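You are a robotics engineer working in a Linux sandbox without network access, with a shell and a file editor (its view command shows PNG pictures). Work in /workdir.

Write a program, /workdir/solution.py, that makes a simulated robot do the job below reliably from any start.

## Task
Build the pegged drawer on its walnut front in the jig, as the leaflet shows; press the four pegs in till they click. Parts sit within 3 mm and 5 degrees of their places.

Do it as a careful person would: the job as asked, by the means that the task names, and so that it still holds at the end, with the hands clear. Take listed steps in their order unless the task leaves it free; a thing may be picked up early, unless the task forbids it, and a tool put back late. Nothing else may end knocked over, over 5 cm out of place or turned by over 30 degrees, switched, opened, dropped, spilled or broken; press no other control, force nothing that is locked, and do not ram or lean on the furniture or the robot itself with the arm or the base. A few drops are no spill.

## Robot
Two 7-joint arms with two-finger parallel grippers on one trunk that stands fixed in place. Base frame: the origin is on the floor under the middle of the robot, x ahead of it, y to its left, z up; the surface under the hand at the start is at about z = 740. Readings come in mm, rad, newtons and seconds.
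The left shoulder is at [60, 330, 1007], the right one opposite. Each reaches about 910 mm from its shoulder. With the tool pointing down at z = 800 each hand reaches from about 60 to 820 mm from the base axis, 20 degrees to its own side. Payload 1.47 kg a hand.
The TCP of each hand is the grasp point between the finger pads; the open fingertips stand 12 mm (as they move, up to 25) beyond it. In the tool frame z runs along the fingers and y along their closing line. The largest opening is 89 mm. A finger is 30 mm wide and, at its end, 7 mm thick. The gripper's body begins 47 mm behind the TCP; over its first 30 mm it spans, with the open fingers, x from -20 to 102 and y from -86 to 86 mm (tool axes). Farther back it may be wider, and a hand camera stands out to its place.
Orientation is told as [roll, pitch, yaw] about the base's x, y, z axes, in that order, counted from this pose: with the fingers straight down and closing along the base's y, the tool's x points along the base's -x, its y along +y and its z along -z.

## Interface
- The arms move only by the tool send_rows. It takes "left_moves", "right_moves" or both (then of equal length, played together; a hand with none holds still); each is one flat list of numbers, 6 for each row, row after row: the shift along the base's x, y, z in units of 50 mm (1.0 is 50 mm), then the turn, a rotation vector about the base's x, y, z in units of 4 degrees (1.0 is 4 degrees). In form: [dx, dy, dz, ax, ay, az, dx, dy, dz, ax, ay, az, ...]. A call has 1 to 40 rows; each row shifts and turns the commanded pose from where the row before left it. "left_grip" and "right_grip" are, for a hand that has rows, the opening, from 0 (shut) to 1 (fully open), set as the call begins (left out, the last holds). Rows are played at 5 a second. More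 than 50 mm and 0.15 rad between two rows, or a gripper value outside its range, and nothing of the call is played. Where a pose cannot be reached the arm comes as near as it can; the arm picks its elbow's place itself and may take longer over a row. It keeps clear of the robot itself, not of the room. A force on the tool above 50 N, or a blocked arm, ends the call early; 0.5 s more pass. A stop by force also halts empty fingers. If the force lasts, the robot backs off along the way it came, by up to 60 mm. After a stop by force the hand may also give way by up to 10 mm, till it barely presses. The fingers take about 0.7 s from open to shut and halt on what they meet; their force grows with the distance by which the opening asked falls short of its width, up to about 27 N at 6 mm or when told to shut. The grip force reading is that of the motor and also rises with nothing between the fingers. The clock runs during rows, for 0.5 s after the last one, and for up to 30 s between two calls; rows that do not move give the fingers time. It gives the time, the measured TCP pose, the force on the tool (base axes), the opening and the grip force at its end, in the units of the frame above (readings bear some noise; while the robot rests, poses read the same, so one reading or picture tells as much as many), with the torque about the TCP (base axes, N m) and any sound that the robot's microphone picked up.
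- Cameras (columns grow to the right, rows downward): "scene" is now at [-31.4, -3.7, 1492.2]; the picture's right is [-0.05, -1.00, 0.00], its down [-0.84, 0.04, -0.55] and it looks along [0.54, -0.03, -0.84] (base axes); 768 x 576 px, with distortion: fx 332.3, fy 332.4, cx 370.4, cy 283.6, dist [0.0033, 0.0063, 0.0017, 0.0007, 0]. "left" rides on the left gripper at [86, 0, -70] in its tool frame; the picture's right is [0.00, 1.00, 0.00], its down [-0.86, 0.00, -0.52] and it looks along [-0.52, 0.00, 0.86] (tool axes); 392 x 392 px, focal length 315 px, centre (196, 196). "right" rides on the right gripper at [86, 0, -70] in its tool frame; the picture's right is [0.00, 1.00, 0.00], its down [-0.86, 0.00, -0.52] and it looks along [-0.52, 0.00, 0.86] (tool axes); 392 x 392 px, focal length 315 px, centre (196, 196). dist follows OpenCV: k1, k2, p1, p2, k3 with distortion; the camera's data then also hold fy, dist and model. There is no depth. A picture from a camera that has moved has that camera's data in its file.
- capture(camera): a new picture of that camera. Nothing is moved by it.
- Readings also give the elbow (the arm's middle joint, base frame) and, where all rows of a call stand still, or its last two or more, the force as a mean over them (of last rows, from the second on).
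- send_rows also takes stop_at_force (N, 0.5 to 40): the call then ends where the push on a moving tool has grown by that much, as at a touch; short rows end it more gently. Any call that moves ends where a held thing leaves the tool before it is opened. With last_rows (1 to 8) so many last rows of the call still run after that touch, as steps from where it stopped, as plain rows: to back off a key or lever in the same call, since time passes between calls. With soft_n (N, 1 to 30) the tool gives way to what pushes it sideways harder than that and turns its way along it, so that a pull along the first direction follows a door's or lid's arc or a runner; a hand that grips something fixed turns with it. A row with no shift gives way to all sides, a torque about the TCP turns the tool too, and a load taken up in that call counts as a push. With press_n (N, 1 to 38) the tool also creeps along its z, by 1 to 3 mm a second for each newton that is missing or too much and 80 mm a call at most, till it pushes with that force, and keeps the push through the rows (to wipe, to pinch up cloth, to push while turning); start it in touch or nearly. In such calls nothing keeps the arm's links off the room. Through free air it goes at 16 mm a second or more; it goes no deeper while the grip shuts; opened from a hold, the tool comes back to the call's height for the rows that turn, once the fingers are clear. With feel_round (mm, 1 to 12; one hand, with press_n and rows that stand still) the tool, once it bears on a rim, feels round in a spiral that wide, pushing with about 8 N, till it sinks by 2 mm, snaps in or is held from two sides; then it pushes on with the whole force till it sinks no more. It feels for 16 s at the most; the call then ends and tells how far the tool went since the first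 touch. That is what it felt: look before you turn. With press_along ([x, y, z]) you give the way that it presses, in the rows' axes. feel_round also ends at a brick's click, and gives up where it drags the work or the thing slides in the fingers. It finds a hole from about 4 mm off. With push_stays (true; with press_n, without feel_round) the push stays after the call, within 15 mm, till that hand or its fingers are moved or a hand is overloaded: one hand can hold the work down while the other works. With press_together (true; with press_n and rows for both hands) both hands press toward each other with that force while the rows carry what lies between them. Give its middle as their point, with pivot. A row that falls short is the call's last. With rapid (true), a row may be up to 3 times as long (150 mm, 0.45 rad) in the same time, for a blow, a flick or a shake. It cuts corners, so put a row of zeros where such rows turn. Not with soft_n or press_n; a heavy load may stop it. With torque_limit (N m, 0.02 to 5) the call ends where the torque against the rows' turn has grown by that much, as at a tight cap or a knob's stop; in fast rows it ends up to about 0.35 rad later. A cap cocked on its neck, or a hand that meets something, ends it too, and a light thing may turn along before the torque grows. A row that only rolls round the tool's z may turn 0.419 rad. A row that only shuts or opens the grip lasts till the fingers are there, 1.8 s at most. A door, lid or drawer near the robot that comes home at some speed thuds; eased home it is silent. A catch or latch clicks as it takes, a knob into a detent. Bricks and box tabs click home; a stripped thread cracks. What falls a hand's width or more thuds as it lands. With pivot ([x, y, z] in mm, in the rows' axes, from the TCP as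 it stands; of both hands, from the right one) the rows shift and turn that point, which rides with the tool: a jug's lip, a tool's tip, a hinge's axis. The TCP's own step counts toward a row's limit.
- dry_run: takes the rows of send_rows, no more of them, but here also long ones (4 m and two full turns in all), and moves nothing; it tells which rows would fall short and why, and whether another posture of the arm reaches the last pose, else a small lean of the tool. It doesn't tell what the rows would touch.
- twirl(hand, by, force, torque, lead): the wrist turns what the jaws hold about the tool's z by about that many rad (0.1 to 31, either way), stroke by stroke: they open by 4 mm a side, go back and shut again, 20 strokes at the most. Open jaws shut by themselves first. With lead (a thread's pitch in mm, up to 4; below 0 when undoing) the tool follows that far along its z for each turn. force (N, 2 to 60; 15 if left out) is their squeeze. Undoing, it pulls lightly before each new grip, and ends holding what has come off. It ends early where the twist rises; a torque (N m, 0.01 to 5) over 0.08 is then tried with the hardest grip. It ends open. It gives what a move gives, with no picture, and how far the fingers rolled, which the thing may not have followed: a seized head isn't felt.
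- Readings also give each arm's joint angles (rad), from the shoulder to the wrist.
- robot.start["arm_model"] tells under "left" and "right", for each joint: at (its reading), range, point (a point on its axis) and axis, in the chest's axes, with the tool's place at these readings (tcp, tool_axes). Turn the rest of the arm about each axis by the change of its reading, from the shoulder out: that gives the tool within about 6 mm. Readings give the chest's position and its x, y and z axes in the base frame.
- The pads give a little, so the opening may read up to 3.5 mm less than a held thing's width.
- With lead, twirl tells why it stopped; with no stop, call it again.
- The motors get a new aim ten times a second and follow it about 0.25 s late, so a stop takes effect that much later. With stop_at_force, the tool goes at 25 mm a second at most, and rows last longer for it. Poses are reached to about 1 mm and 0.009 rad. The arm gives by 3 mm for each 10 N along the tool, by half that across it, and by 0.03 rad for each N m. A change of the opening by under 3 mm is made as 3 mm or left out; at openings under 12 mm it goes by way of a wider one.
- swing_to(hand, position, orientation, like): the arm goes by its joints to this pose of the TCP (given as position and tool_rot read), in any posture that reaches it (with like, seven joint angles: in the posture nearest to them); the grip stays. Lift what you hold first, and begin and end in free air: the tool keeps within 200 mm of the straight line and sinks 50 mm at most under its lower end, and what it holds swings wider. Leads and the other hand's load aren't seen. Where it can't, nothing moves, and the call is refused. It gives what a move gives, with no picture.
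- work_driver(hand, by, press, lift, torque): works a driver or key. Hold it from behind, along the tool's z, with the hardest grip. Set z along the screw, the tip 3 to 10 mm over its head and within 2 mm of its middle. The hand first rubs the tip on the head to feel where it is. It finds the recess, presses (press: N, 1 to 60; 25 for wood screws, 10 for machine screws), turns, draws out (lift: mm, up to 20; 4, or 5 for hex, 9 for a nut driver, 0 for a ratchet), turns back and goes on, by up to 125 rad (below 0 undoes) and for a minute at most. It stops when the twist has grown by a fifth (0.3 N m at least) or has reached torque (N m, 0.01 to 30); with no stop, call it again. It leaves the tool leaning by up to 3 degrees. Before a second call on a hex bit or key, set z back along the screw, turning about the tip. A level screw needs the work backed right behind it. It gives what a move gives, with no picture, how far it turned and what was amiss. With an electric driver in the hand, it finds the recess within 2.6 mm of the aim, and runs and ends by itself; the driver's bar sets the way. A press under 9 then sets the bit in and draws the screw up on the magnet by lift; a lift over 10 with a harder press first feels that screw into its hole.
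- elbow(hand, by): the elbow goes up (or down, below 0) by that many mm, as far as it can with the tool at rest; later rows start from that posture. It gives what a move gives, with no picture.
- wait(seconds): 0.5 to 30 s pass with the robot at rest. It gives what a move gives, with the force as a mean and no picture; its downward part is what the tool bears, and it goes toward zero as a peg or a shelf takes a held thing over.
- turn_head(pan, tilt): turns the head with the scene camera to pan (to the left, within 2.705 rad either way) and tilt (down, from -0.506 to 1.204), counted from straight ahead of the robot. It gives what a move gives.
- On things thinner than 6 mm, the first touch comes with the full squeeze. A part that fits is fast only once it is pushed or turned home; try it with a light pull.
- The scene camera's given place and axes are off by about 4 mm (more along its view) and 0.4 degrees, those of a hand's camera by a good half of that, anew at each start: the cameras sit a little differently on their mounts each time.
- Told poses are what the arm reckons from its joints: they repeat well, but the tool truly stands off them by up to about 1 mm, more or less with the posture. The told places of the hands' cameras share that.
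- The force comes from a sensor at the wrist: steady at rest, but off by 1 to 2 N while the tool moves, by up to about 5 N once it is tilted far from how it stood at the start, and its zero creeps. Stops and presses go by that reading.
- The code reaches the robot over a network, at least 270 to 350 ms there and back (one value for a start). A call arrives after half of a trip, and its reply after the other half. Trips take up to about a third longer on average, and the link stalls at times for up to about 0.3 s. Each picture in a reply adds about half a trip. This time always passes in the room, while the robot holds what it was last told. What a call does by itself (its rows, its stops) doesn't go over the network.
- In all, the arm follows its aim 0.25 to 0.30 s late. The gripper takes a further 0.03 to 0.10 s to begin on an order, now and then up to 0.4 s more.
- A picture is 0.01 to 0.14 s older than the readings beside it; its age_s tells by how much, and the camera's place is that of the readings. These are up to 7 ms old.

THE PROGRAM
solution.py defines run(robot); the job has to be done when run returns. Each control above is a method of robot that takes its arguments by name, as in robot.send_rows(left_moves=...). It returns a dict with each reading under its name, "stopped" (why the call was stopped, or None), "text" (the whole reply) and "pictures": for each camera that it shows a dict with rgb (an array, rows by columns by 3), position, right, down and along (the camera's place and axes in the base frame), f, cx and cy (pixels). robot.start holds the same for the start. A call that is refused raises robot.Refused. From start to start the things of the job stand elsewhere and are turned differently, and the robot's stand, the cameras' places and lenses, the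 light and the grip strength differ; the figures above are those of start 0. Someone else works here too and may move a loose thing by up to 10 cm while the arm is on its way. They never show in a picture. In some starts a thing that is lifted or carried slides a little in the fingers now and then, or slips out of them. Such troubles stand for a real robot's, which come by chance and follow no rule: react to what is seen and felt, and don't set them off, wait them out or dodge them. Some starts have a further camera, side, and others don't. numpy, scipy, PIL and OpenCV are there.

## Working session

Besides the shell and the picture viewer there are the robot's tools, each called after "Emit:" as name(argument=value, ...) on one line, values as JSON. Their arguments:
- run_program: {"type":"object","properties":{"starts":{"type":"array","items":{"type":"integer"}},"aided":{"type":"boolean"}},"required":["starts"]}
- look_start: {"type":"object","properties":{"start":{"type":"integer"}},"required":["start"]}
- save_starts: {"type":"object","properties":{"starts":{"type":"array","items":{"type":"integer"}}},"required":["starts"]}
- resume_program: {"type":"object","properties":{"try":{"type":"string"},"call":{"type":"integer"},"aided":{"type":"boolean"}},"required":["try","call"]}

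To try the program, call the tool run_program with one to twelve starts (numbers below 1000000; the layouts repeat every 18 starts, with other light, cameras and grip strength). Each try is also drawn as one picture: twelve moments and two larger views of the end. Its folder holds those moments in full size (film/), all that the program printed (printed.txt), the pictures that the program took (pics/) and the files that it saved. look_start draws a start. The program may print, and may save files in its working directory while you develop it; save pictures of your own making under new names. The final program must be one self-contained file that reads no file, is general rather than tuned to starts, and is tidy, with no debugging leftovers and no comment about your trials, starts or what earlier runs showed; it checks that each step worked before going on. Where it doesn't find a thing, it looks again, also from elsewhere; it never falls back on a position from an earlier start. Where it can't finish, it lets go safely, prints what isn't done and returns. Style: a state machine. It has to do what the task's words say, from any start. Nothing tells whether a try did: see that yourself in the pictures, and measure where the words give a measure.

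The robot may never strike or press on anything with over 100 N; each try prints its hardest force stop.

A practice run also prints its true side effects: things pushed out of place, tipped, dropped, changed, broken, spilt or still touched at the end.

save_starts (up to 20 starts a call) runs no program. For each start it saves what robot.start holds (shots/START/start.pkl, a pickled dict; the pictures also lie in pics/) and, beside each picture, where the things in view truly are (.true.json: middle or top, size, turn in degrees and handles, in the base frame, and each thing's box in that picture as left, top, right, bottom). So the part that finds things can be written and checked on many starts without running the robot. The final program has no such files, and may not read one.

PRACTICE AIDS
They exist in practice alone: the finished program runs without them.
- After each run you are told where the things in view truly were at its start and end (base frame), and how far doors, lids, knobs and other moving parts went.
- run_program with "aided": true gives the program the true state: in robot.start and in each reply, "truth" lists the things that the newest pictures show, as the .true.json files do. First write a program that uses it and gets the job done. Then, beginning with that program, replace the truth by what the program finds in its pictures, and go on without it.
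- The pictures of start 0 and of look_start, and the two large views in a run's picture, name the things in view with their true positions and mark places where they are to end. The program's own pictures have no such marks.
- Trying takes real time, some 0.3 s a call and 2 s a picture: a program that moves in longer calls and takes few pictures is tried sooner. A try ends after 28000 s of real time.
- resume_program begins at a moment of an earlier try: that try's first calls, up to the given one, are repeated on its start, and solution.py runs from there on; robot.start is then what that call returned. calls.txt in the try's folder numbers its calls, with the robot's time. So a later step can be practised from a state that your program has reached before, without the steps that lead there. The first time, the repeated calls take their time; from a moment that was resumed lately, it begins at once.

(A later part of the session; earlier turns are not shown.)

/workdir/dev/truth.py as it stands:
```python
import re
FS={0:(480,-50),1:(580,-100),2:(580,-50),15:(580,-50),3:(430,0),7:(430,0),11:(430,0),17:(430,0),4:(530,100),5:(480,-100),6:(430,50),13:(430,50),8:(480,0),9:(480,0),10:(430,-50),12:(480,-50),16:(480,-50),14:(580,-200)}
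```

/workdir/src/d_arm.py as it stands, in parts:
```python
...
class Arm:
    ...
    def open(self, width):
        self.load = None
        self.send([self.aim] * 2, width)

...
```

```bash
cd /workdir; cat src/f_job.py
```

```text
# ---------------------------------------------------------------- fitting the parts

class Grip:
    """A hold on a part. In the given frame the pads hold a point, the tool leans about its closing line,
    and the fingers' lowest corners reach that far below the point."""

    def __init__(self, cost, point, reach, yaw, lean, thickness, gap=10, frame=Pose()):
        pose = tool_at((0, 0, 0), yaw, lean * level(yaw + 90))
        across, _, along = -pose.R[2]
        inset = min(FINGER, reach / max(abs(across), 1e-6)) / 2
        pad = (np.sign(across) * (FINGER / 2 - inset), 0, fingertip(thickness) - (reach - inset * abs(across)) / along)
        self.pose = frame @ (pose + (point - pose(pad)))
        self.cost, self.thickness, self.opening = cost, thickness, thickness + 2 * gap


def slant(tool):
    """A cost for not pointing straight down."""
    tilt = angle_between(tool.R[:, 2], -Z)
    return tilt / 45 + (tilt / 45) ** 2 if tilt < 70 else np.inf


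DITHER = [(0, 0), (0, 0), (0, 0), (1, 1), (-1, -1), (-1, 1), (1, -1), (2, 0), (-2, 0), (0, 2), (0, -2), (0, 0)]


class Fitting:
    """The work of putting one part in its place."""

    lift = approach = None      # how far the part is lifted; from how far the fingers come
    hover = 30                  # how far over its place the part is first held
    spins = (0,)                # the turns about z that leave the part as it is
    holds = (0,)                # where along its length, from its middle, it may be held when it lies; the best first
    gap = 9                     # how far the open fingers then stand off it
    wobble = STANDING           # how far the part may be off where it stands

    def __init__(self, cell, part):
        self.cell, self.part = cell, part
        self.arm = self.grip = self.origin = self.watcher = self.post = None
        self.done = False
        self.troubles = 0

    def burden(self, arm, poses, opening, limit):
        """A cost for holding the tool at the poses, or infinity if it is impossible or above the limit."""
        if min(map(arm.chain.spare, poses)) < 12:
            return np.inf
        strain = max(map(arm.chain.strain, poses))
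        if strain >= limit:
            return np.inf
        obstacles = self.cell.things([self.part]) + [Body('table', self.cell.table.shape, Pose(Z))]
        room = min(arm.room(pose, opening, obstacles) for pose in poses)
        return strain + 2 / (room + 1) if room > -0.5 else np.inf

    def plan(self, grips=None, places=None):
        """Choose the hand and the grip that can take the part and bring it to the places; tells whether there is one."""
        spins = [placed(0 * Z, spin) for spin in ((0,) if places else self.spins)]
        grips, places = grips or self.grips(), places or self.places()
        best, least = None, np.inf
        options = [(grip.cost + slant(self.part.pose @ grip.pose) + slant(places[0] @ grip.pose)
                    + norm(self.part.pose.p - arm.chain.shoulder) / 150, arm, grip) for grip in grips for arm in self.cell.arms]
        for cost, arm, grip in sorted(options, key=lambda option: option[0]):
            if cost >= least:
                break
            tool = self.part.pose @ grip.pose
            cost += self.burden(arm, [tool, tool @ Pose(-25 * Z), tool + self.lift * Z], grip.opening, least - cost)
            for spin in spins if cost < least else ():
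                total = cost + norm(tool.way_to(places[0] @ spin @ grip.pose)[1]) / 360
                total += self.burden(arm, [place @ spin @ grip.pose for place in places], grip.opening, least - total)
                if total < least:
                    best, least = (arm, grip, spin), total
        if best:
            self.arm, self.grip, spin = best
            self.part.pose, self.grip.pose = self.part.pose @ spin.inverse(), spin @ self.grip.pose
            note('plan', self.part.name, self.arm.name, least, self.grip.pose)
        return bool(best)

    def lying_grips(self, lengthwise=False):
        """Grips from above across the part as it lies, and from end to end if so asked and the fingers can span it."""
        part = self.part
        axis = part.pose.R[:, np.argmax(part.shape.high - part.shape.low)]
        frame = placed(np.append(part.middle()[:2], max(TABLE, part.skin()[:, 2].min())), heading(axis))
        length, width, height = np.ptp(frame.local(part.skin()), axis=0)
        frame, reach = part.pose.inverse() @ frame, min(height / 2, 15)
        spans = [(width, (0, 180), self.holds)] + [(length, (90, -90), [0])] * lengthwise
        return [Grip(abs(along - alongs[0]) / 15, (along, 0, height - reach), reach - 1.2,
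                     yaw, lean, thickness, self.gap, frame)
                for thickness, yaws, alongs in spans if thickness < 75
                for yaw in yaws for along in alongs for lean in span(60, 10)]

    def plan_shift(self):
        """Plan to lay the part down where it can be taken for fitting; returns that pose."""
        cell, part, now, grips = self.cell, self.part, self.part.pose, self.lying_grips(lengthwise=True)
        spots = grid(cell.extent[0] + 40, cell.extent[1] - 40, 25)
        free = np.min([body.distance(spots + 5 * Z) for body in cell.things([part])], axis=0)
        costs = norm(spots - now.p) / 200 + norm(spots - cell.front.pose.p) / 200 + 8 * np.exp(-free / (30 + part.size() / 2))
        lie = resting_like(part)
        for _ in range(5 if grips and self.plan(grips, [now]) else 0):
            spot = spots[costs.argmin()]
            costs[norm(spots - spot) < 80] = np.inf
            for yaw in (0, 45, -45, 90, -90, 135, -135, 180):
                target = placed(spot, yaw) @ lie
                skin = target(part.shape.skin(12))
                if ((skin[:, :2] > cell.extent[0]) & (skin[:, :2] < cell.extent[1])).all() and clearance(skin, cell.things([part])) > 15:
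                    part.pose = target
                    handy, part.pose = self.plan(), now
                    if handy and self.plan(grips, [target, target + self.lift * Z]):
                        return target
        raise Trouble(f'neither hand can take the {part.name} as it lies')

    def watch(self):
        """Put the other hand where its camera sees the joint while the part is brought to it."""
        other, (points, cost, distance) = self.arm.other(), self.sight()
        if self.watcher is other and other.pose().near(self.post, 3, 2):
            return
        poses = self.places() + ([] if self.arm.load else [self.part.pose + self.lift * Z])
        ahead = [body for pose in poses for body in self.arm.bodies(pose @ self.grip.pose, self.grip.opening)]
        ahead += [Body('path', self.part.shape, pose) for pose in poses]
        marks = np.vstack([point + 12 * np.vstack([np.eye(3), -np.eye(3)[:2]]) + 3 * Z for point in points])
        self.watcher = None
        try:
            self.post = other.viewpoint(np.mean(points, axis=0), distance, cost, ahead, marks)
            other.travel(self.post, OPEN)
            self.watcher = other
        except Trouble as trouble:
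            note('no watcher', trouble)
            other.park()

    def views(self):
        return [arm.look() for arm in (self.arm, self.watcher) if arm]

    def confirm(self, views):
        """Fit the part again where it waits to be taken; tells whether it is there."""
        before = self.part.pose
        if self.part.upright() and self.part.shape is not BACK:
            share = self.cell.refit(views, self.part, 3, 1, self.wobble)
        else:
            share = self.cell.refit_lying(views, self.part, 4)
        return share > 0.45 and self.part.pose.near(before, 8, 12) and self.cell.coloured(views, self.part)

    def find_in_stand(self, stand, slot):
        """Look for the part in its stand, and else on the table."""
        last, self.part.pose = self.part.pose, stand.pose @ slot
        if not (last and last.near(self.part.pose, 40, 180) and self.confirm([self.cell.view_stand(stand)])):
            self.part.pose = last
            self.cell.locate(self.part)

    def take(self):
        """Grip the part as planned, after a last look at it from just above, and lift it."""
        arm, part, grip = self.arm, self.part, self.grip
        approach = grip.pose @ Pose(-self.approach * Z)
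        arm.travel(part.pose @ approach, grip.opening)
        if not self.confirm([arm.look()]):
            raise Trouble(f'the {part.name} is not where it was')
        self.origin, goal = part.pose, part.pose @ grip.pose
        arm.line(part.pose @ approach)
        blocked = arm.feel(goal, 6, 4) and not arm.pose().near(goal, 2.5, 2)
        if blocked or abs(arm.shut() - grip.thickness + 0.3) > 2:
            self.let_go()
            raise Trouble(f'the fingers missed the {part.name}')
        tool = arm.pose()
        part.pose = tool @ Pose((goal.local(tool.p) * (-1, 0, -1))) @ grip.pose.inverse()
        arm.hold(part)
        arm.line(tool + self.lift * Z, 8)

    def measure(self, key, slipped=False):
        """See how the part sits in the fingers, most exactly near its key point."""
        share = self.cell.measure(self.arm, self.partners(), self.watcher, self.part.pose(key), slipped)
        if share < 0.45:
            if slipped:
                raise Trouble(f'cannot see how the {self.part.name} sits in the fingers')
            self.measure(key, True)

    def bring(self, pose, key):
        """Carry the part over the pose given by the function, see how it hangs, and come down to just above."""
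        self.arm.travel((pose() + self.hover * Z) @ self.grip.pose)
        self.watch()
        self.measure(key, slipped=True)
        self.arm.settle(self.arm.carrying(pose() + 4 * Z))
        self.measure(key)

    def enter(self, pose, key, depth, dither=(0.3, 0.3)):
        """Lower the key point by depth below the pose where it meets the rim; if it catches, lift, aim anew and retry."""
        arm = self.arm
        for offset in DITHER:
            shift = self.cell.front.pose.R @ np.append(np.multiply(offset, dither), 0)
            arm.settle(arm.carrying(pose() + shift + 2.5 * Z))
            arm.send(arm.steps(arm.carrying(pose() + shift - depth * Z)))
            self.measure(key)
            miss = self.part.pose(key) - pose()(key)
            note('enter', self.part.name, miss, arm.read('wrist_force'))
            if miss[2] < -0.55 * depth:
                return
            arm.send(arm.steps(arm.aim + (depth + 2.5) * Z))
            self.measure(key)
        raise Trouble(f'the {self.part.name} does not go in')

    def let_go(self):
        arm = self.arm
        arm.open(self.grip.opening)
        arm.line(arm.pose() @ Pose(-self.approach * Z), 10)

    def put_down(self, pose):
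        """Set the held part down softly at that pose, and let go."""
        arm = self.arm
        arm.travel(arm.carrying(pose + self.lift * Z))
        arm.feel(arm.carrying(pose - 2 * Z), 4)
        self.let_go()

    def push(self, top, home, forces):
        """Press a point down with shut fingers toward the height home; tells whether it snapped or got there."""
        arm, least = self.arm, np.inf
        now = tilt_and_yaw(arm.pose())[1]
        for lean, twist in itertools.product((0, 10, -10, 20, -20), span(180, 30)):
            tool = Grip(0, top, 0, now + twist, lean, 0).pose
            cost = abs(lean) / 5 + abs(twist) / 90
            cost += self.burden(arm, [tool + 15 * Z, tool + (home - top[2]) * Z], 0, least - cost)
            if cost < least:
                pose, least = tool, cost
        if least == np.inf:
            raise Trouble(f'the {arm.name} hand cannot get at the {self.part.name} to press it')
        arm.travel(pose + 15 * Z, 0)
        snapped, left = False, -np.inf
        if arm.feel(pose + (home - top[2] - 6) * Z, 4, 3):
            snapped, left = arm.press(pose.local(top), forces, home - 3), arm.pose()(pose.local(top))[2] - home
        arm.send(arm.straight(arm.aim + 30 * Z, 10))
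        arm.aim = arm.pose()
        note('pushed', self.part.name, snapped, left)
        return -4 < left < (2.5 if snapped else self.proud)

    def press(self):
        """Most parts need no pressing."""

    def sits(self, views):
        """Whether the pictures show the part in its place; the parts that it joins are measured with it."""
        cell, part = self.cell, self.part
        part.pose = self.place()
        adjust(views, {body: (body.pose, FIXED if body is cell.front else STANDING) for body in [part, *self.partners()]}, cell.things())
        share, _ = agreement(views, part, cell.things())
        note('fitted', cell, views)
        note('sits', part.name, self.place().inverse() @ part.pose, share, cell.coloured(views, part))
        return share > 0.5 and part.pose.near(self.place(), 2.5, 3) and cell.coloured(views, part)


class SideFitting(Fitting):
    lift, approach = 55, 55
    holds = (45, 60, 30, 15, 0)

    def __init__(self, cell, way):
        super().__init__(cell, cell.sides[way])
        self.way = way

    def place(self):
        return self.cell.front.pose @ Pose((5, self.way * PITCH, -HOUSING_DEPTH))

    def places(self):
        return [self.place(), self.place() + (HOUSING_DEPTH + self.hover) * Z]

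    def partners(self):
        return [self.cell.front]

    def find(self):
        self.find_in_stand(self.cell.side_stand, SIDE_SLOTS[self.way])

    def grips(self):
        if self.part.upright():
            return [Grip(0, (0, 0, SHOULDER - 25), 15, yaw, lean, 15) for yaw in (0, 180) for lean in span(40, 10)]
        return self.lying_grips()

    def sight(self):
        return [self.place()(HOUSING_DEPTH * Z)], from_direction(raised_direction(125 * self.arm.other().way, 36)), 190

    def seat(self):
        arm, foot = self.arm, np.zeros(3)
        self.bring(lambda: self.place() + HOUSING_DEPTH * Z, foot)
        arm.settle(arm.carrying(self.place() + (HOUSING_DEPTH + 3) * Z))
        arm.feel(arm.carrying(self.place() - 2 * Z), 5)
        if self.part.pose.p[2] > self.place().p[2] + 3:
            arm.feel_round(3, 10)
        self.measure(foot)
        note('side', self.place().inverse() @ self.part.pose)
        if self.part.pose.p[2] > self.place().p[2] + 2.5:
            raise Trouble(f'the {self.part.name} does not go into its housing')
        self.let_go()


class BackFitting(Fitting):
    lift, approach = 30, 45
    holds = (0, 10, -10, 20, -20, 30, -30, 45, -45, 60, -60)

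    def __init__(self, cell):
        super().__init__(cell, cell.back)

    def shoulder(self, way):
        """The point of a side that the middle of the back's housing comes to rest on."""
        return self.cell.sides[way].pose((-8, 0, SHOULDER))

    def place(self):
        left, right = self.shoulder(1), self.shoulder(-1)
        return placed((left + right) / 2 + 10 * Z, heading(left - right) - 90)

    def places(self):
        return [self.place(), self.place() + (5 + self.hover) * Z]

    def partners(self):
        return [self.cell.front, *self.cell.sides.values()]

    def find(self):
        self.cell.locate(self.part)

    def grips(self):
        return self.lying_grips()

    def sight(self):
        return [self.place()((-35, way * PITCH, -10)) for way in (1, -1)], from_direction(raised_direction(180, 35)), 260

    def seat(self):
        """One housing goes onto its side first; that end then steers the other."""
        arm, first = self.arm, self.arm.other().way
        short = -1.5 * self.cell.front.pose.R[:, 0]

        def key(way):
            return np.array([0, way * PITCH, -15])

        def entry(way, roll):
            pose = self.place().turned(self.cell.front.pose.R @ (-first * roll, 0, 0))
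            return pose + (self.shoulder(way) + short - pose(key(way)))

        self.bring(lambda: entry(first, 2.0), key(first))
        self.enter(lambda: entry(first, 2.0), key(first), 3.5, (0, 0.3))
        for offset in DITHER:
            shift = 0.3 * offset[1] * self.cell.front.pose.R[:, 1]
            arm.send(arm.steps(arm.carrying(entry(-first, 1.7) + shift + 2.5 * Z)))
            arm.send(arm.steps(arm.carrying(entry(-first, 0) + shift - 3.8 * Z), 1.5))
            self.measure(key(-first))
            miss = self.part.pose(key(-first)) - self.shoulder(-first)
            note('second end', miss, self.part.pose(key(first)) - self.shoulder(first), arm.read('wrist_force'))
            if miss[2] < -2:
                break
        else:
            raise Trouble('the back does not go onto the second side')
        arm.send(arm.steps(arm.carrying(self.place() + 1.2 * Z)))
        arm.send(arm.steps(arm.carrying(self.place() - 1 * Z)))
        self.measure(np.zeros(3))
        self.let_go()


class PegFitting(Fitting):
    lift, approach, hover = 40, 30, 20
    spins, holds, gap = range(0, 360, 30), (14,), 6.5
    wobble = np.array([1, 1, 0.4, 1, 1, 0.01])
    proud = 0.3

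    def __init__(self, cell, peg, way, row):
        super().__init__(cell, peg)
        self.way, self.row = way, row

    def mouth(self):
        return self.cell.back.pose @ Pose((self.row + 3, self.way * PITCH, 0))

    def place(self):
        return self.mouth() @ Pose(-PEG_SHANK * Z)

    def places(self):
        return [self.mouth() - 8 * Z, self.mouth() + self.hover * Z]

    def partners(self):
        return [self.cell.front, *self.cell.sides.values(), self.cell.back]

    def find(self):
        """Take the pegs of the rack first; they are all alike."""
        cell = self.cell
        last, loose = self.part.pose, [self.part] + [peg for peg in cell.pegs if peg is not self.part and not peg.rest]
        for peg in loose:
            peg.pose = None
        view = cell.view_stand(cell.rack)
        poses = [cell.rack.pose @ slot for slot in RACK_SLOTS[::-self.way]]
        poses = [pose for pose in poses if cell.coloured([view], Body('peg', PEG, pose))]
        for peg, pose in zip(loose, poses):
            peg.pose = pose
        if not poses:
            self.part.pose = last
            cell.locate(self.part)

    def grips(self):
        if self.part.upright():
            return [Grip(0, (0, 0, 33), 6.7, yaw, lean, 13, self.gap) for yaw in self.spins for lean in span(30, 15)]
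        return self.lying_grips()

    def sight(self):
        closing = (self.mouth() @ self.grip.pose).R[:, 1]

        def cost(pose, direction):
            return abs(angle_between(direction, Z) - 60) / 15 + abs(abs(wrap(2 * (heading(direction) - heading(closing)))) / 2 - 55) / 25
        return [self.mouth().p], cost, 170

    def seat(self):
        self.bring(self.mouth, np.zeros(3))
        self.enter(self.mouth, np.zeros(3), 4)
        room = self.arm.carrying(self.mouth())(gripper_points(13))[:, 2].min() - self.mouth().p[2]
        self.arm.feel(self.arm.carrying(self.mouth() - np.clip(room - 2, 7, 14) * Z), 5)
        self.let_go()

    def press(self):
        top = self.mouth()((self.mouth().local(self.part.pose.p)[2] + PEG_LENGTH) * Z)
        if not self.push(top, self.place()(PEG_LENGTH * Z)[2], range(8, 39, 5)):
            raise Trouble('the peg does not click home')


class BottomFitting(Fitting):
    lift, approach = 45, 50
    spins = (0, 180)
    wobble = STANDING * (1, 1, 1, 0.3, 3, 1)
    proud = 2.5

    def __init__(self, cell):
        super().__init__(cell, cell.bottom)

    def place(self):
        return self.cell.front.pose @ Pose((29, 0, 83))

    def slot(self, way):
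        """The middle of a groove's mouth, as deep in as the bottom reaches."""
        return self.cell.sides[way].pose((24, -2 * way, 171))

    def rim(self):
        left, right = self.slot(1), self.slot(-1)
        return placed((left + right) / 2 + 89 * Z, heading(left - right) - 90)

    def places(self):
        return [self.rim(), self.rim() + (self.hover + 5) * Z, self.place() + 35 * Z]

    def partners(self):
        return [self.cell.front, *self.cell.sides.values(), self.cell.back]

    def find(self):
        self.find_in_stand(self.cell.bottom_stand, BOTTOM_SLOT)

    def grips(self):
        return [Grip(abs(along) / 20, (0, along, 74), 15, yaw, lean, 5)
                for yaw in (90, -90) for lean in span(45, 7.5) for along in span(40, 20)]

    def sight(self):
        way = self.arm.other().way
        return [self.slot(way)], from_direction(raised_direction(135 * way, 40)), 200

    def seat(self):
        """One corner goes into its groove first, then the other; the bottom slides the last bit by itself."""
        arm, first = self.arm, self.arm.other().way

        def key(way):
            return np.array([0, way * 105.5, -89])

        def entry():
            pose = self.rim().turned(self.cell.front.pose.R @ (-first * 2.0, 0, 0))
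            return pose + (self.slot(first) - first * 1.0 * self.cell.front.pose.R[:, 1] - pose(key(first)))

        self.bring(entry, key(first))
        self.enter(entry, key(first), 4, (0.3, 0))
        for offset in DITHER:
            shift = 0.3 * offset[0] * self.cell.front.pose.R[:, 0]
            touched = arm.feel(arm.carrying(self.rim() + shift - 7 * Z), 4)
            self.measure(key(-first))
            miss = self.part.pose(key(-first)) - self.slot(-first)
            note('second corner', touched, miss, self.part.pose(key(first)) - self.slot(first))
            if miss[2] < -5:
                break
            arm.line(arm.carrying(entry() - 4 * Z), 3)
        else:
            raise Trouble('the bottom does not go into the second groove')
        arm.feel(arm.carrying(self.place() + 28 * Z), 6, 4)
        self.measure(np.zeros(3))
        if self.part.pose.p[2] > self.place().p[2] + 50:
            raise Trouble('the bottom sticks in the grooves')
        self.let_go()

    def press(self):
        top = self.place()(89 * Z)
        if not self.push(top + (self.part.pose.p[2] - self.place().p[2]) * Z, top[2], (6, 11)):
            raise Trouble('the bottom does not go all the way down')
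```

```bash
cd /workdir; cat dev/lib.py dev/build.py dev/log.sh; cat dev/recorder.py 2>/dev/null | head -90; ls dev runs | head -80
```

```text
import sys,pickle,glob,json,os
exec(''.join(open(f).read() for f in sorted(glob.glob('/workdir/src/[a-z]_*.py'))))
np.set_printoptions(precision=2,suppress=True,linewidth=170)
def tool_of(read,h): return Pose(read[h+'_position'],Rotation.from_euler('xyz',read[h+'_tool_rot']).as_matrix()@np.diag([-1.,1,-1]))
def mkview(d,mount=None):
    scr=[]
    for h in('left','right'):
        bx=gripper_boxes(d['read'][h+'_width'])
        scr+=[Body('g',Block(b),tool_of(d['read'],h)) for b in (bx[:-1] if h==d['cam'] else bx)]
    return View(d['pic'],mount,scr)
def draw(view,bodies,others=(),s=2,crop=None,gamma=0.75,flip=True):
    im=(255*(view.image[:,:,::-1]/255)**gamma).astype(np.uint8)
    im=cv2.resize(im,None,fx=s,fy=s,interpolation=cv2.INTER_CUBIC)
    for b in bodies:
        P,T=outline(view,b,list(bodies)+list(others))
        if not len(P): continue
        n,o,c=edge_offsets(view,P,T,1.5)
        for q,oo in zip(view.project(P),o):
            col=(255,0,0) if np.isnan(oo) else (0,255,0) if abs(oo)<0.5 else (0,0,255)
            cv2.circle(im,tuple(np.round(((q+0.5)*s-0.5)*16).astype(int)),10,col,-1,cv2.LINE_AA,4)
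    if crop is not None:
        c,h=crop; c=(view.project(c)*s).astype(int); im=cv2.getRectSubPix(im,(2*h,2*h),tuple(map(float,c)))
    return im[::-1,::-1].copy() if flip and view.size[0]==392 else im
def tile(ims,cols,out='/workdir/tmp/m.png'):
    H=max(i.shape[0] for i in ims);W=max(i.shape[1] for i in ims)
    ims=[cv2.copyMakeBorder(i,0,H-i.shape[0],0,W-i.shape[1],0) for i in ims]
    while len(ims)%cols: ims.append(ims[0]*0)
    cv2.imwrite(out,np.vstack([np.hstack(ims[i:i+cols]) for i in range(0,len(ims),cols)]))
def show(p): return np.r_[p.p,turn_of(p.R)]
def edge_stats(views,body,others=(),minn=12):
    """mean offset of each straight edge, as mm along the two axes across it (least squares over the views)"""
    acc={}
    for view in views:
        P,T=outline(view,body,others)
        if not len(P): continue
        n,o,c=edge_offsets(view,P,T,2)
        L=body.pose.local(P); Tl=T@body.pose.R
        pull=np.stack([((view.project(P+0.5*a)-view.project(P-0.5*a))*n).sum(1) for a in body.pose.R.T],1)
        for l,t,oo,g in zip(L,Tl,o,pull):
            k=np.argmax(abs(t))
            if abs(t[k])<0.9999 or np.isnan(oo): continue
            key=('xyz'[k],)+tuple(float(round(l[j],1)) for j in range(3) if j!=k)
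            acc.setdefault(key,[]).append((np.delete(g,k),oo))
    for key,v in sorted(acc.items()):
        if len(v)<minn: continue
        A=np.array([a for a,_ in v]);b=np.array([a for _,a in v]); w=np.ones(len(b))
        for _ in range(4):
            x=np.linalg.solve(A.T*w@A+np.eye(2)*0.05*len(b),A.T*w@b); w=1/(1+((b-A@x)/0.4)**2)
        print(key,len(v),x,'rms %.2f'%np.median(abs(b-A@x)))
def note(*a): pass
SH={'front':FRONT,'left side':SIDES[1],'right side':SIDES[-1],'back':BACK,'bottom':BOTTOM,'peg':PEG,'side stand':SIDE_STAND,'bottom stand':BOTTOM_STAND,'rack':RACK,'leaflet':LEAFLET}
def lastrun(start): return sorted(glob.glob('/workdir/runs/*_start%d'%start))[-1]
def load(start): return pickle.load(open((lastrun(start) if isinstance(start,int) else start)+'/pics.pkl','rb'))
def _all(c): return [c.front, c.side_stand, c.bottom_stand, c.rack, c.leaflet, *c.parts()]
def _P(x): return x and Pose(*x)
def cell_of(d):
    class Rb: start=d['start']
    c=Cell(Rb()); c.reading=d['read']; c.extent=d['extent']; c.head_mount=_P(d['mounts'][2])
    for b,p in zip(_all(c),d['poses']): b.pose=_P(p)
    for m,l,mt in zip(c.arms,d['load'],d['mounts']):
        m.aim=m.pose(); m.mount=_P(mt)
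        if l: m.load,m.grasp,m.load_width=_all(c)[l[0]],_P(l[1]),l[2]
    return c
def view_of(d,c=None):
    c=c or cell_of(d)
    if d['cam']=='scene': return View(d['pic'],c.head_mount,[b for a in c.arms for b in a.bodies()])
    a=c.arms[d['cam']=='right']; v=View(d['pic'],a.mount,a.hull()[:-1]+a.other().bodies())
    if d.get('slack') is not None: v.place(v.told,d['slack'])
    return v
def stuck(start,i=-1):
    d=pickle.load(open((lastrun(start) if isinstance(start,int) else start)+'/stuck.pkl','rb'))[i]; c=cell_of(d)
    return c,c.arms[d['arm']=='right'],Pose(*d['goal'])
def why(arm,poses,surface=None):
    q=arm.joints(); obs=arm.obstacles(); surface=arm.surface() if surface is None else surface
    for p in poses:
        q=arm.chain.solve(p,q)
        if q is None: print(p.p,'no ik',arm.chain.spare(p)); return
        ce,ra=arm.chain.links(q)
        print(p.p,q,min((round((b.distance(p(surface))).min(),1),b.name) for b in obs),min((round((b.distance(ce)-ra).min(),1),b.name) for b in obs))
def cmap(v):
    m=colour_maps(v); pal={'mat':(0,120,0),'grey':(200,200,200),'maple':(0,220,255),'walnut':(0,60,190),'red':(255,0,255)}
    return np.uint8(sum(m[k][...,None]*np.array(c) for k,c in pal.items()).clip(0,255))
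def pairs(P,kind=None):
    """indices (holder, watcher) of the in-hand measurements, with a flag for the first of a part"""
    out=[]; last=None
    for i,d in enumerate(P):
        if d['cam']=='scene': continue
        l=d['load'][d['cam']=='right']
        if l and (kind is None or kind(l[0])):
            w=i+1 if i+1<len(P) and P[i+1]['cam']!=d['cam'] and abs(P[i+1]['read']['clock']-d['read']['clock'])<0.01 else None
            out.append((i,w,l[0]!=last)); last=l[0]
    return out
"""build.py [final | extra files...]: join src/*.py into solution.py"""
import sys,glob,re
text=''.join(open(f).read() for f in sorted(glob.glob('/workdir/src/[a-z]_*.py')))
if sys.argv[1:]==['final']:
    text=''.join(l for l in text.splitlines(True) if not re.match(r'\s*note\(',l))
else:
    text+=''.join('\n\n'+open(f).read() for f in sys.argv[1:])+open('/workdir/dev/recorder.py').read()
compile(text,'solution.py','exec')
open('/workdir/solution.py','w').write(text)
print(len(text.splitlines()),'lines')
#!/bin/bash
# log.sh start [all|pattern]: the last log of that start
d=$(ls -d /workdir/runs/*_start$1 | tail -1); echo $d
if [ -z "$2" ]; then grep -v "^  " $d/log.txt; else grep -E "$2" $d/log.txt; fi | cut -c1-${W:-200} | sed 's/  */ /g; s/\[ /[/g'


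import pickle as _pk, time as _tm
_LOG = {'pics': [], 't0': _tm.process_time()}
np.set_printoptions(precision=2, suppress=True, linewidth=200)
def _f(a):
    if isinstance(a, Pose): return str(np.r_[a.p, turn_of(a.R)])
    if isinstance(a, (float, np.floating)): return '%.2f' % a
    return str(a)
def show(p): return np.r_[p.p, turn_of(p.R)]
def _all(c): return [c.front, c.side_stand, c.bottom_stand, c.rack, c.leaflet, *c.parts()]
def _p(x): return x and (x.p, x.R)
def _state(cell):
    return dict(read={k: v for k, v in cell.reading.items() if k not in ('pictures', 'text', 'arm_model')}, start=cell.robot.start, extent=cell.extent,
        poses=[_p(b.pose) for b in _all(cell)], mounts=[_p(m.mount) for m in cell.arms] + [_p(cell.head_mount)],
        load=[(_all(cell).index(m.load), _p(m.grasp), m.load_width) if m.load else None for m in cell.arms])
def note(kind, *a):
    if kind == 'picture':
        cam, pic, cell = a
        _LOG['pics'].append(dict(cam=cam, pic=pic, **_state(cell)))
        _LOG.setdefault('lines', []).append('  pic %d %s t=%.0f' % (len(_LOG['pics']) - 1, cam, cell.reading['clock']))
    elif kind == 'fitted':
        cell, views = a
        for v in views:
            for d in _LOG['pics'][-6:]:
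                if np.array_equal(d['pic']['rgb'][200], v.image[200]): d.update(poses=_state(cell)['poses'], slack=v.slack)
    elif kind == 'stuck':
        arm, goal = a
        _LOG.setdefault('stuck', []).append(dict(arm=arm.name, goal=(goal.p, goal.R), **_state(arm.cell)))
        _LOG.setdefault('lines', []).append('stuck %s %s' % (arm.name, _f(goal)))
    elif kind in ('send', 'swing'):
        arm, st = a; r = arm.cell.reading; p = arm.pose(); tilt, yaw = tilt_and_yaw(p); _LOG['calls'] = _LOG.get('calls', 0) + 1
        _LOG.setdefault('lines', []).append('  %s %s t=%.1f p=%s tilt=%s yaw=%.1f F=%s w=%.1f q=%s %s %s' % (kind, arm.name[0], r['clock'], np.round(p.p, 1), np.round(tilt[:2], 1), yaw, arm.read('wrist_force'), arm.read('width'), np.round(arm.joints(), 1), (st or '')[:90], r.get('heard') or ''))
    else:
        _LOG.setdefault('lines', []).append(kind + ' ' + ' '.join(_f(x) for x in a))
_run = run
def run(robot):
    try: _run(robot)
    finally:
        _pk.dump(_LOG['pics'], open('pics.pkl', 'wb'))
        _pk.dump(_LOG.get('stuck', []), open('stuck.pkl', 'wb'))
        open('log.txt', 'w').write('\n'.join(_LOG.get('lines', [])) + '\n')
        print('cpu %.0f s, %d pictures, %d moves' % (_tm.process_time() - _LOG['t0'], len(_LOG['pics']), _LOG.get('calls', 0)))
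dev:
base.py
build.py
collect.py
crop.py
ed.py
geo.py
layout.py
lib.py
log.sh
mont.py
pic.py
recorder.py
truth.py
x_scan.py
x_settle.py
x_touch.py

runs:
002_start1
004_start3
005_start3
006_start3
007_start3
008_start3
009_start3
010_start0
010_start14
010_start4
011_start0
011_start14
011_start4
012_start0
012_start1
012_start10
012_start11
012_start2
012_start3
012_start4
012_start5
012_start6
012_start7
012_start8
012_start9
013_start0
014_start10
015_start10
016_start10
017_start10
018_start10
019_start10
020_start10
021_start10
022_start10
023_start10
024_start10
025_start10
026_start10
027_start10
028_start9
029_start9
030_start11
030_start3
030_start4
030_start9
031_start10
032_start0
032_start1
032_start11
032_start13
032_start14
032_start2
032_start4
032_start5
032_start6
032_start7
032_start8
032_start9
```

```bash
cd /workdir; cat dev/layout.py tmp/t_plan.py tmp/t_meas.py tmp/t_watch.py
```

```text
exec(open('/workdir/dev/truth.py').read())
def true_cell(s):
    """a cell with the true poses of start s (arms parked)"""
    class Rb: start=pickle.load(open(f'/workdir/shots/{s}/start.pkl','rb'))
    c=Cell(Rb()); F=np.array([*FS[s%18],740.])
    T=[t for f in glob.glob(f'/workdir/shots/{s}/pics/*.true.json') for t in json.load(open(f))['things']]
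    g=lambda n:[t for t in T if n in t['name']]
    c.front.pose=Pose(F+30*Z); c.side_stand.pose=Pose(F+(35,280,0)); c.rack.pose=Pose(F+(-100,280,0)); c.bottom_stand.pose=Pose(F+(48,-310,0))
    c.bottom.pose=c.bottom_stand.pose@BOTTOM_SLOT
    for w in (1,-1): c.sides[w].pose=c.side_stand.pose@SIDE_SLOTS[w]
    c.extent=np.array([[F[0]-230,-600],[900,600.]])
    if g('leaf'): l=g('leaf')[0]; c.leaflet.pose=placed(placed(l['centre'],l['yaw']+90)((-96,0,0))*(1,1,0)+740*Z,l['yaw']+90)@LEAFLET_LEAN
    if g('back'): b=g('back')[0]; c.back.pose=placed([*b['centre'][:2],755],b['yaw']+90)
    return c,[t for t in g('peg') if t['tilt']>20][:1]
exec(open('/workdir/dev/lib.py').read()); exec(open('/workdir/dev/layout.py').read())
import time
def desc(f,pl):
    t=f.part.pose@f.grip.pose; u=pl@f.grip.pose
    return '%s pick %.0f place %.0f'%(f.arm.name[0],angle_between(t.R[:,2],-Z),angle_between(u.R[:,2],-Z))
for s in map(int,sys.argv[1:]):
    t0=time.time()
    c,ly=true_cell(s); out=[]
    fs=[SideFitting(c,-1),SideFitting(c,1),BackFitting(c)]+[PegFitting(c,p,w,r) for p,(r,w) in zip(c.pegs,itertools.product(PEG_ROWS,(-1,1)))]+[BottomFitting(c)]
    for a in c.arms: 
        q=a.chain.solve(a.home); 
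    for k,f in enumerate(fs):
        if isinstance(f,PegFitting):
            f.part.pose=c.rack.pose@RACK_SLOTS[k-3]
            if k==6 and ly: 
                f.part.pose=placed([*ly[0]['centre'][:2],740],ly[0]['yaw']+90)@LIES[PEG][0]
        if f.part.pose is None: out.append('?'); f.part.pose=f.place(); continue
        if f.plan(): out.append(desc(f,f.place()))
        else:
            try: tg=f.plan_shift(); d=desc(f,tg); f.part.pose=tg; f.plan(); out.append('SHIFT(%s) %s'%(d,desc(f,f.place())))
            except Trouble as e: out.append('FAIL')
        f.part.pose=f.place()
    print(s,' | '.join(out),'%.0fs'%(time.time()-t0),flush=True)
"""replay first in-hand measurements, with made-up slides"""
exec(open('/workdir/dev/lib.py').read())
import time
last={}
def note(*a):
    if a[0]=='measure': last['m']=a
def replay(P,i,w,step=None,slipped=True):
    d=P[i]; c=cell_of(d); a=c.arms[d['cam']=='right']; part=a.load
    vs=[view_of(P[k],c) for k in (i,w) if k is not None]
    for v in vs: v.place(v.told)
    tool=a.pose(); prior=tool@a.grasp
    if step is not None: prior=prior.turned(tool.R[:,1]*step[2],tool(15*Z))+unit(np.cross(tool.R[:,1],Z))*step[0]+Z*step[1]
    part.pose=prior; a.grasp=tool.inverse()@prior
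    a.look=lambda:vs[0]; o=a.other(); o.look=lambda:vs[-1]
    k=_all(c).index(part)
    partners=[c.front]+([] if k in(5,6) else [*c.sides.values()])+([c.back] if k>7 else [])
    key=np.zeros(3) if k!=8 else np.array([0,o.way*105.5,-89])
    sh=c.measure(a,partners,o if w is not None else None,prior(key),slipped)
    return part.pose,sh,last['m'],c,vs
if __name__=='__main__':
  kind={'peg':lambda k:k>=9,'side':lambda k:k in(5,6),'back':lambda k:k==7,'bottom':lambda k:k==8}[sys.argv[1]]
  rng=np.random.default_rng(0)
  for s in sys.argv[2:]:
    P=load('/workdir/runs/032_start'+s)
    for i,w,first in pairs(P,kind):
        if not first: continue
        t=time.time(); ref,sh,m,_,_=replay(P,i,w); t=time.time()-t; errs=[]
        for _ in range(4):
            st=np.array([rng.normal(0,1.5),rng.uniform(2,8),rng.normal(0,3 if sys.argv[1]=='peg' else 1)])
            p=replay(P,i,w,st)[0]; errs.append(norm(p.p-ref.p))
        print(s,i,'W' if w else '-','moved',show(m[6]),'share %.2f col %.2f %.2f'%(sh,m[7],m[8]),'errs',np.round(errs,1),'%.1fs'%t,flush=True)
exec(open('/workdir/dev/lib.py').read()); exec(open('/workdir/dev/layout.py').read())
import time
def fittings(c): return [SideFitting(c,-1),SideFitting(c,1),BackFitting(c)]+[PegFitting(c,p,w,r) for p,(r,w) in zip(c.pegs,itertools.product(PEG_ROWS,(-1,1)))]+[BottomFitting(c)]
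for s in map(int,sys.argv[1:]):
    t0=time.time(); c,ly=true_cell(s); out=[]
    for a in c.arms: a.travel=lambda *x: None; a.park=lambda: None
    for k,f in enumerate(fittings(c)):
        if isinstance(f,PegFitting): f.part.pose=c.rack.pose@RACK_SLOTS[k-3]
        f.plan(); o=f.arm.other(); bodies=f.arm.bodies; f.arm.bodies=lambda pose=None,width=None,b=bodies: b(pose,width) if pose else []
        f.watch(); f.arm.bodies=bodies
        if f.watcher:
            v=f.post(o.camera.p)-np.mean(f.sight()[0],axis=0); out.append('%s az%.0f el%.0f d%.0f'%(o.name[0],heading(v),90-angle_between(v,Z),norm(v)))
        else: out.append('NONE')
        f.part.pose=f.place()
    print(s,' | '.join(out),'%.0fs'%(time.time()-t0),flush=True)
```

```bash
cd /workdir; cp -r src tmp/src_032b; cat dev/ed.py; cat dev/truth.py | head -30; cat dev/pic.py | head -30; ls runs/032_start5 runs/032_start5/film | head -40
```

```text
"""from ed import rep: rep(file, old, new)"""
import glob
def rep(key, old, new, n=1):
    p=glob.glob('/workdir/src/%s_*.py'%key)[0]; s=open(p).read()
    assert s.count(old)>=1, ('missing', old[:70])
    assert n==0 or s.count(old)==n, ('count', s.count(old), old[:70])
    open(p,'w').write(s.replace(old,new))
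def between(key, a, b, new):
    """replace from the start of a up to (not including) b"""
    p=glob.glob('/workdir/src/%s_*.py'%key)[0]; s=open(p).read()
    assert s.count(a)==1, ('count', s.count(a), a[:70])
    i=s.index(a); j=s.index(b,i+1) if b else len(s)
    open(p,'w').write(s[:i]+new+s[j:])
import re
FS={0:(480,-50),1:(580,-100),2:(580,-50),15:(580,-50),3:(430,0),7:(430,0),11:(430,0),17:(430,0),4:(530,100),5:(480,-100),6:(430,50),13:(430,50),8:(480,0),9:(480,0),10:(430,-50),12:(480,-50),16:(480,-50),14:(580,-200)}
"""pic.py start i j k ... [s=scale] [raw] [cols=n]: pictures of the last run with the model as it stood at the next picture or stuck"""
exec(open('/workdir/dev/lib.py').read())
a=sys.argv[1:]; P=load(int(a[0]) if a[0].isdigit() else '/workdir/runs/'+a[0]); opt=dict(x.split('=') for x in a[1:] if '=' in x); ims=[]
for i in [int(x) for x in a[1:] if x.lstrip('-').isdigit()]:
    d=P[i]; c=cell_of(d); v=view_of(d,c); B=c.things()
    im=draw(v,[] if 'raw' in a else [b for b in B if b.name not in('arm base','prop','rail','jig','leaflet')],B,s=float(opt.get('s',1.5)))
    cv2.putText(im,'%d %s'%(i%len(P),d['cam']),(4,14),0,0.5,(255,255,255)); ims.append(im)
tile(ims,int(opt.get('cols',min(len(ims),2 if len(ims)<5 else 3))))
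runs/032_start5:
calls.txt
film
film.png
log.txt
pics
pics.pkl
printed.txt
solution.py
stuck.pkl

runs/032_start5/film:
00_0s.png
01_13s.png
02_60s.png
03_79s.png
04_98s.png
05_116s.png
06_150s.png
07_172s.png
08_206s.png
09_243s.png
10_307s.png
11_357s.png
```

```bash
cd /workdir; cat > tmp/t_sh.py <<'E'
import re,glob,collections,numpy as np
D=collections.defaultdict(list)
for f in glob.glob('/workdir/runs/032_start*/log.txt'):
    for l in open(f):
        m=re.match(r'measure (left side|right side|back|peg|bottom) \[.*?\] ([\d.]+) (\d+)',l)
        if m: D[m[1].split()[-1]].append((float(m[2]),int(m[3])))
for k,v in D.items():
    v=np.array(v); print(k,len(v),'share',np.percentile(v[:,0],(0,2,10,50,90)),'count',np.percentile(v[:,1],(0,10,50)))
E
python3 tmp/t_sh.py; grep -h "^refit" runs/032_start*/log.txt | awk '{n=$2; if ($3=="side"||$3=="stand") n=$2"_"$3; print n, $(NF-1), $NF}' | sort | awk '{a[$1]=a[$1]" "$2} END{for(k in a) print k, a[k]}' | cut -c1-260
```

```text
side 66 share [0.75  0.776 0.83  0.89  0.92 ] count [471. 530. 620.]
back 107 share [0.4  0.54 0.6  0.67 0.91] count [560.  588.6 744. ]
peg 110 share [0.39   0.4936 0.61   0.73   0.83  ] count [ 51.  102.  116.5]
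bottom 30 share [0.51   0.5738 0.747  0.85   0.931 ] count [319.  330.9 431.5]
left_side  0.75 0.78 0.84 0.85 0.86 0.86 0.87 0.88 0.88 0.89 0.90 0.90 0.90 0.91 0.92 0.92 0.93 0.93 0.93 0.93 0.94 0.96
back  0.55 0.66 0.66 0.66 0.67 0.67 0.67 0.67 0.68 0.68 0.68 0.68 0.69 0.69 0.69 0.69 0.69 0.69 0.69 0.69 0.69 0.70 0.70 0.71 0.71 0.71 0.72 0.72 0.73 0.73 0.73 0.74 0.74 0.74 0.74 0.75 0.75 0.76 0.76 0.76 0.76 0.77 0.77 0.78 0.79 0.85 0.85 0.87 0.87 0.87 0.87
leaflet  0.73 0.73 0.74 0.75 0.78 0.79 0.80 0.84 0.86 0.86 0.91 0.96
bottom_stand  0.53 0.54 0.56 0.56 0.58 0.59 0.60 0.60 0.60 0.60 0.60 0.60 0.61 0.61 0.61 0.62 0.62 0.64
right_side  0.36 0.36 0.41 0.43 0.43 0.43 0.44 0.44 0.44 0.45 0.45 0.46 0.47 0.48 0.50 0.51 0.52 0.52 0.53 0.54 0.54 0.54 0.56 0.57 0.57 0.58 0.59 0.59 0.60 0.60 0.61 0.62 0.63 0.64 0.64 0.74 0.79 0.79 0.83 0.83 0.83 0.83 0.84 0.86 0.88 0.88 0.88 0.89 0.89 0.8
bottom  0.86 0.88 0.89 0.91 0.93 0.94 0.94 0.95 0.96 0.97 0.97 0.99
peg  0.00 0.00 0.00 0.12 0.36 0.37 0.38 0.41 0.42 0.43 0.43 0.43 0.43 0.44 0.45 0.45 0.45 0.46 0.46 0.47 0.47 0.47 0.47 0.48 0.49 0.50 0.50 0.50 0.50 0.50 0.50 0.51 0.51 0.51 0.54 0.54 0.54 0.54 0.55 0.55 0.55 0.55 0.56 0.56 0.56 0.56 0.56 0.56 0.57 0.57 0.57 
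rack  0.87 0.88 0.90 0.91 0.91 0.93 0.93 0.93 0.93 0.93 0.93 0.94 0.94 0.95 0.95 0.95 0.95 0.96 0.96 0.96 0.96 0.96 0.96 0.96 0.96 0.97 0.97 0.97 0.97 0.98 0.98 0.98 0.98 0.98 0.98 0.98 0.98 0.98 0.99 0.99 0.99 0.99 0.99 0.99 0.99 0.99 0.99 0.99 1.00 1.00
side_stand  0.71 0.72 0.72 0.72 0.73 0.74 0.75 0.76 0.78 0.79 0.79 0.80 0.81 0.83 0.84 0.84 0.84 0.84 0.85 0.86 0.86 0.88 0.89
```

```bash
cd /workdir; W=150 dev/log.sh 14 "^(spot|lies|refit peg|TROUBLE|plan peg|  pic)" | tail -22; W=150 dev/log.sh 11 "^(TROUBLE|plan peg|  pic)" | tail -8
```

```text
refit peg [487.74 167.27 743.81 -112.38 15.11 124.81] 0.66 64
refit peg [486.96 166.75 743.82 -110.98 17.42 123.25] 0.59 61
lies [20, 4]
TROUBLE neither hand can take the peg as it lies
 pic 82 left t=716
 pic 83 left t=729
spot peg [468.45 173.62 740. 0. 0. -15. ] 0.85
refit peg [451.44 178.82 743.76 14.11 83.15 -15.67] 0.89 62
refit peg [451.46 178.81 743.72 14.12 83.15 -15.68] 0.89 62
refit peg [488.5 170.08 743.79 -116.16 8.47 129. ] 0.36 67
refit peg [487.79 167.11 743.9 -111.74 16.19 124.09] 0.72 64
lies [22, 10]
TROUBLE neither hand can take the peg as it lies
 pic 84 left t=743
 pic 85 left t=757
spot peg [470.95 171.31 740. 0. 0. 165. ] 0.84
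refit peg [487.56 166.8 743.79 -108.42 21.41 120.42] 0.54 63
refit peg [487.58 166.81 743.79 -108.43 21.4 120.42] 0.54 63
refit peg [451.31 178.86 743.77 14.14 83.14 -15.7 ] 0.86 64
refit peg [451.31 178.84 743.74 14.14 83.14 -15.71] 0.86 64
lies [3, 21]
TROUBLE neither hand can take the peg as it lies
TROUBLE the peg is not where it was
 pic 87 left t=764
 pic 88 left t=770
plan peg right 6.11 [-18.76 -0. 20.97 73.68 73.68 66.34]
plan peg left 9.25 [11.07 19.17 36.55 59.83 -103.63 37.39]
plan peg right 6.04 [-18.76 -0. 20.97 73.68 73.68 66.34]
 pic 89 right t=787
TROUBLE the peg is not where it was
```

```bash
cd /workdir; python3 dev/pic.py 14 85 raw s=1.3 cols=1; cp tmp/m.png tmp/m1.png; python3 dev/pic.py 11 88 89 raw s=1.3; python3 -c "
import cv2,numpy as np
a=cv2.imread('/workdir/tmp/m1.png');b=cv2.imread('/workdir/tmp/m.png');cv2.imwrite('/workdir/tmp/m.png',np.hstack([a,b]))"
```

```text
(no output)
```

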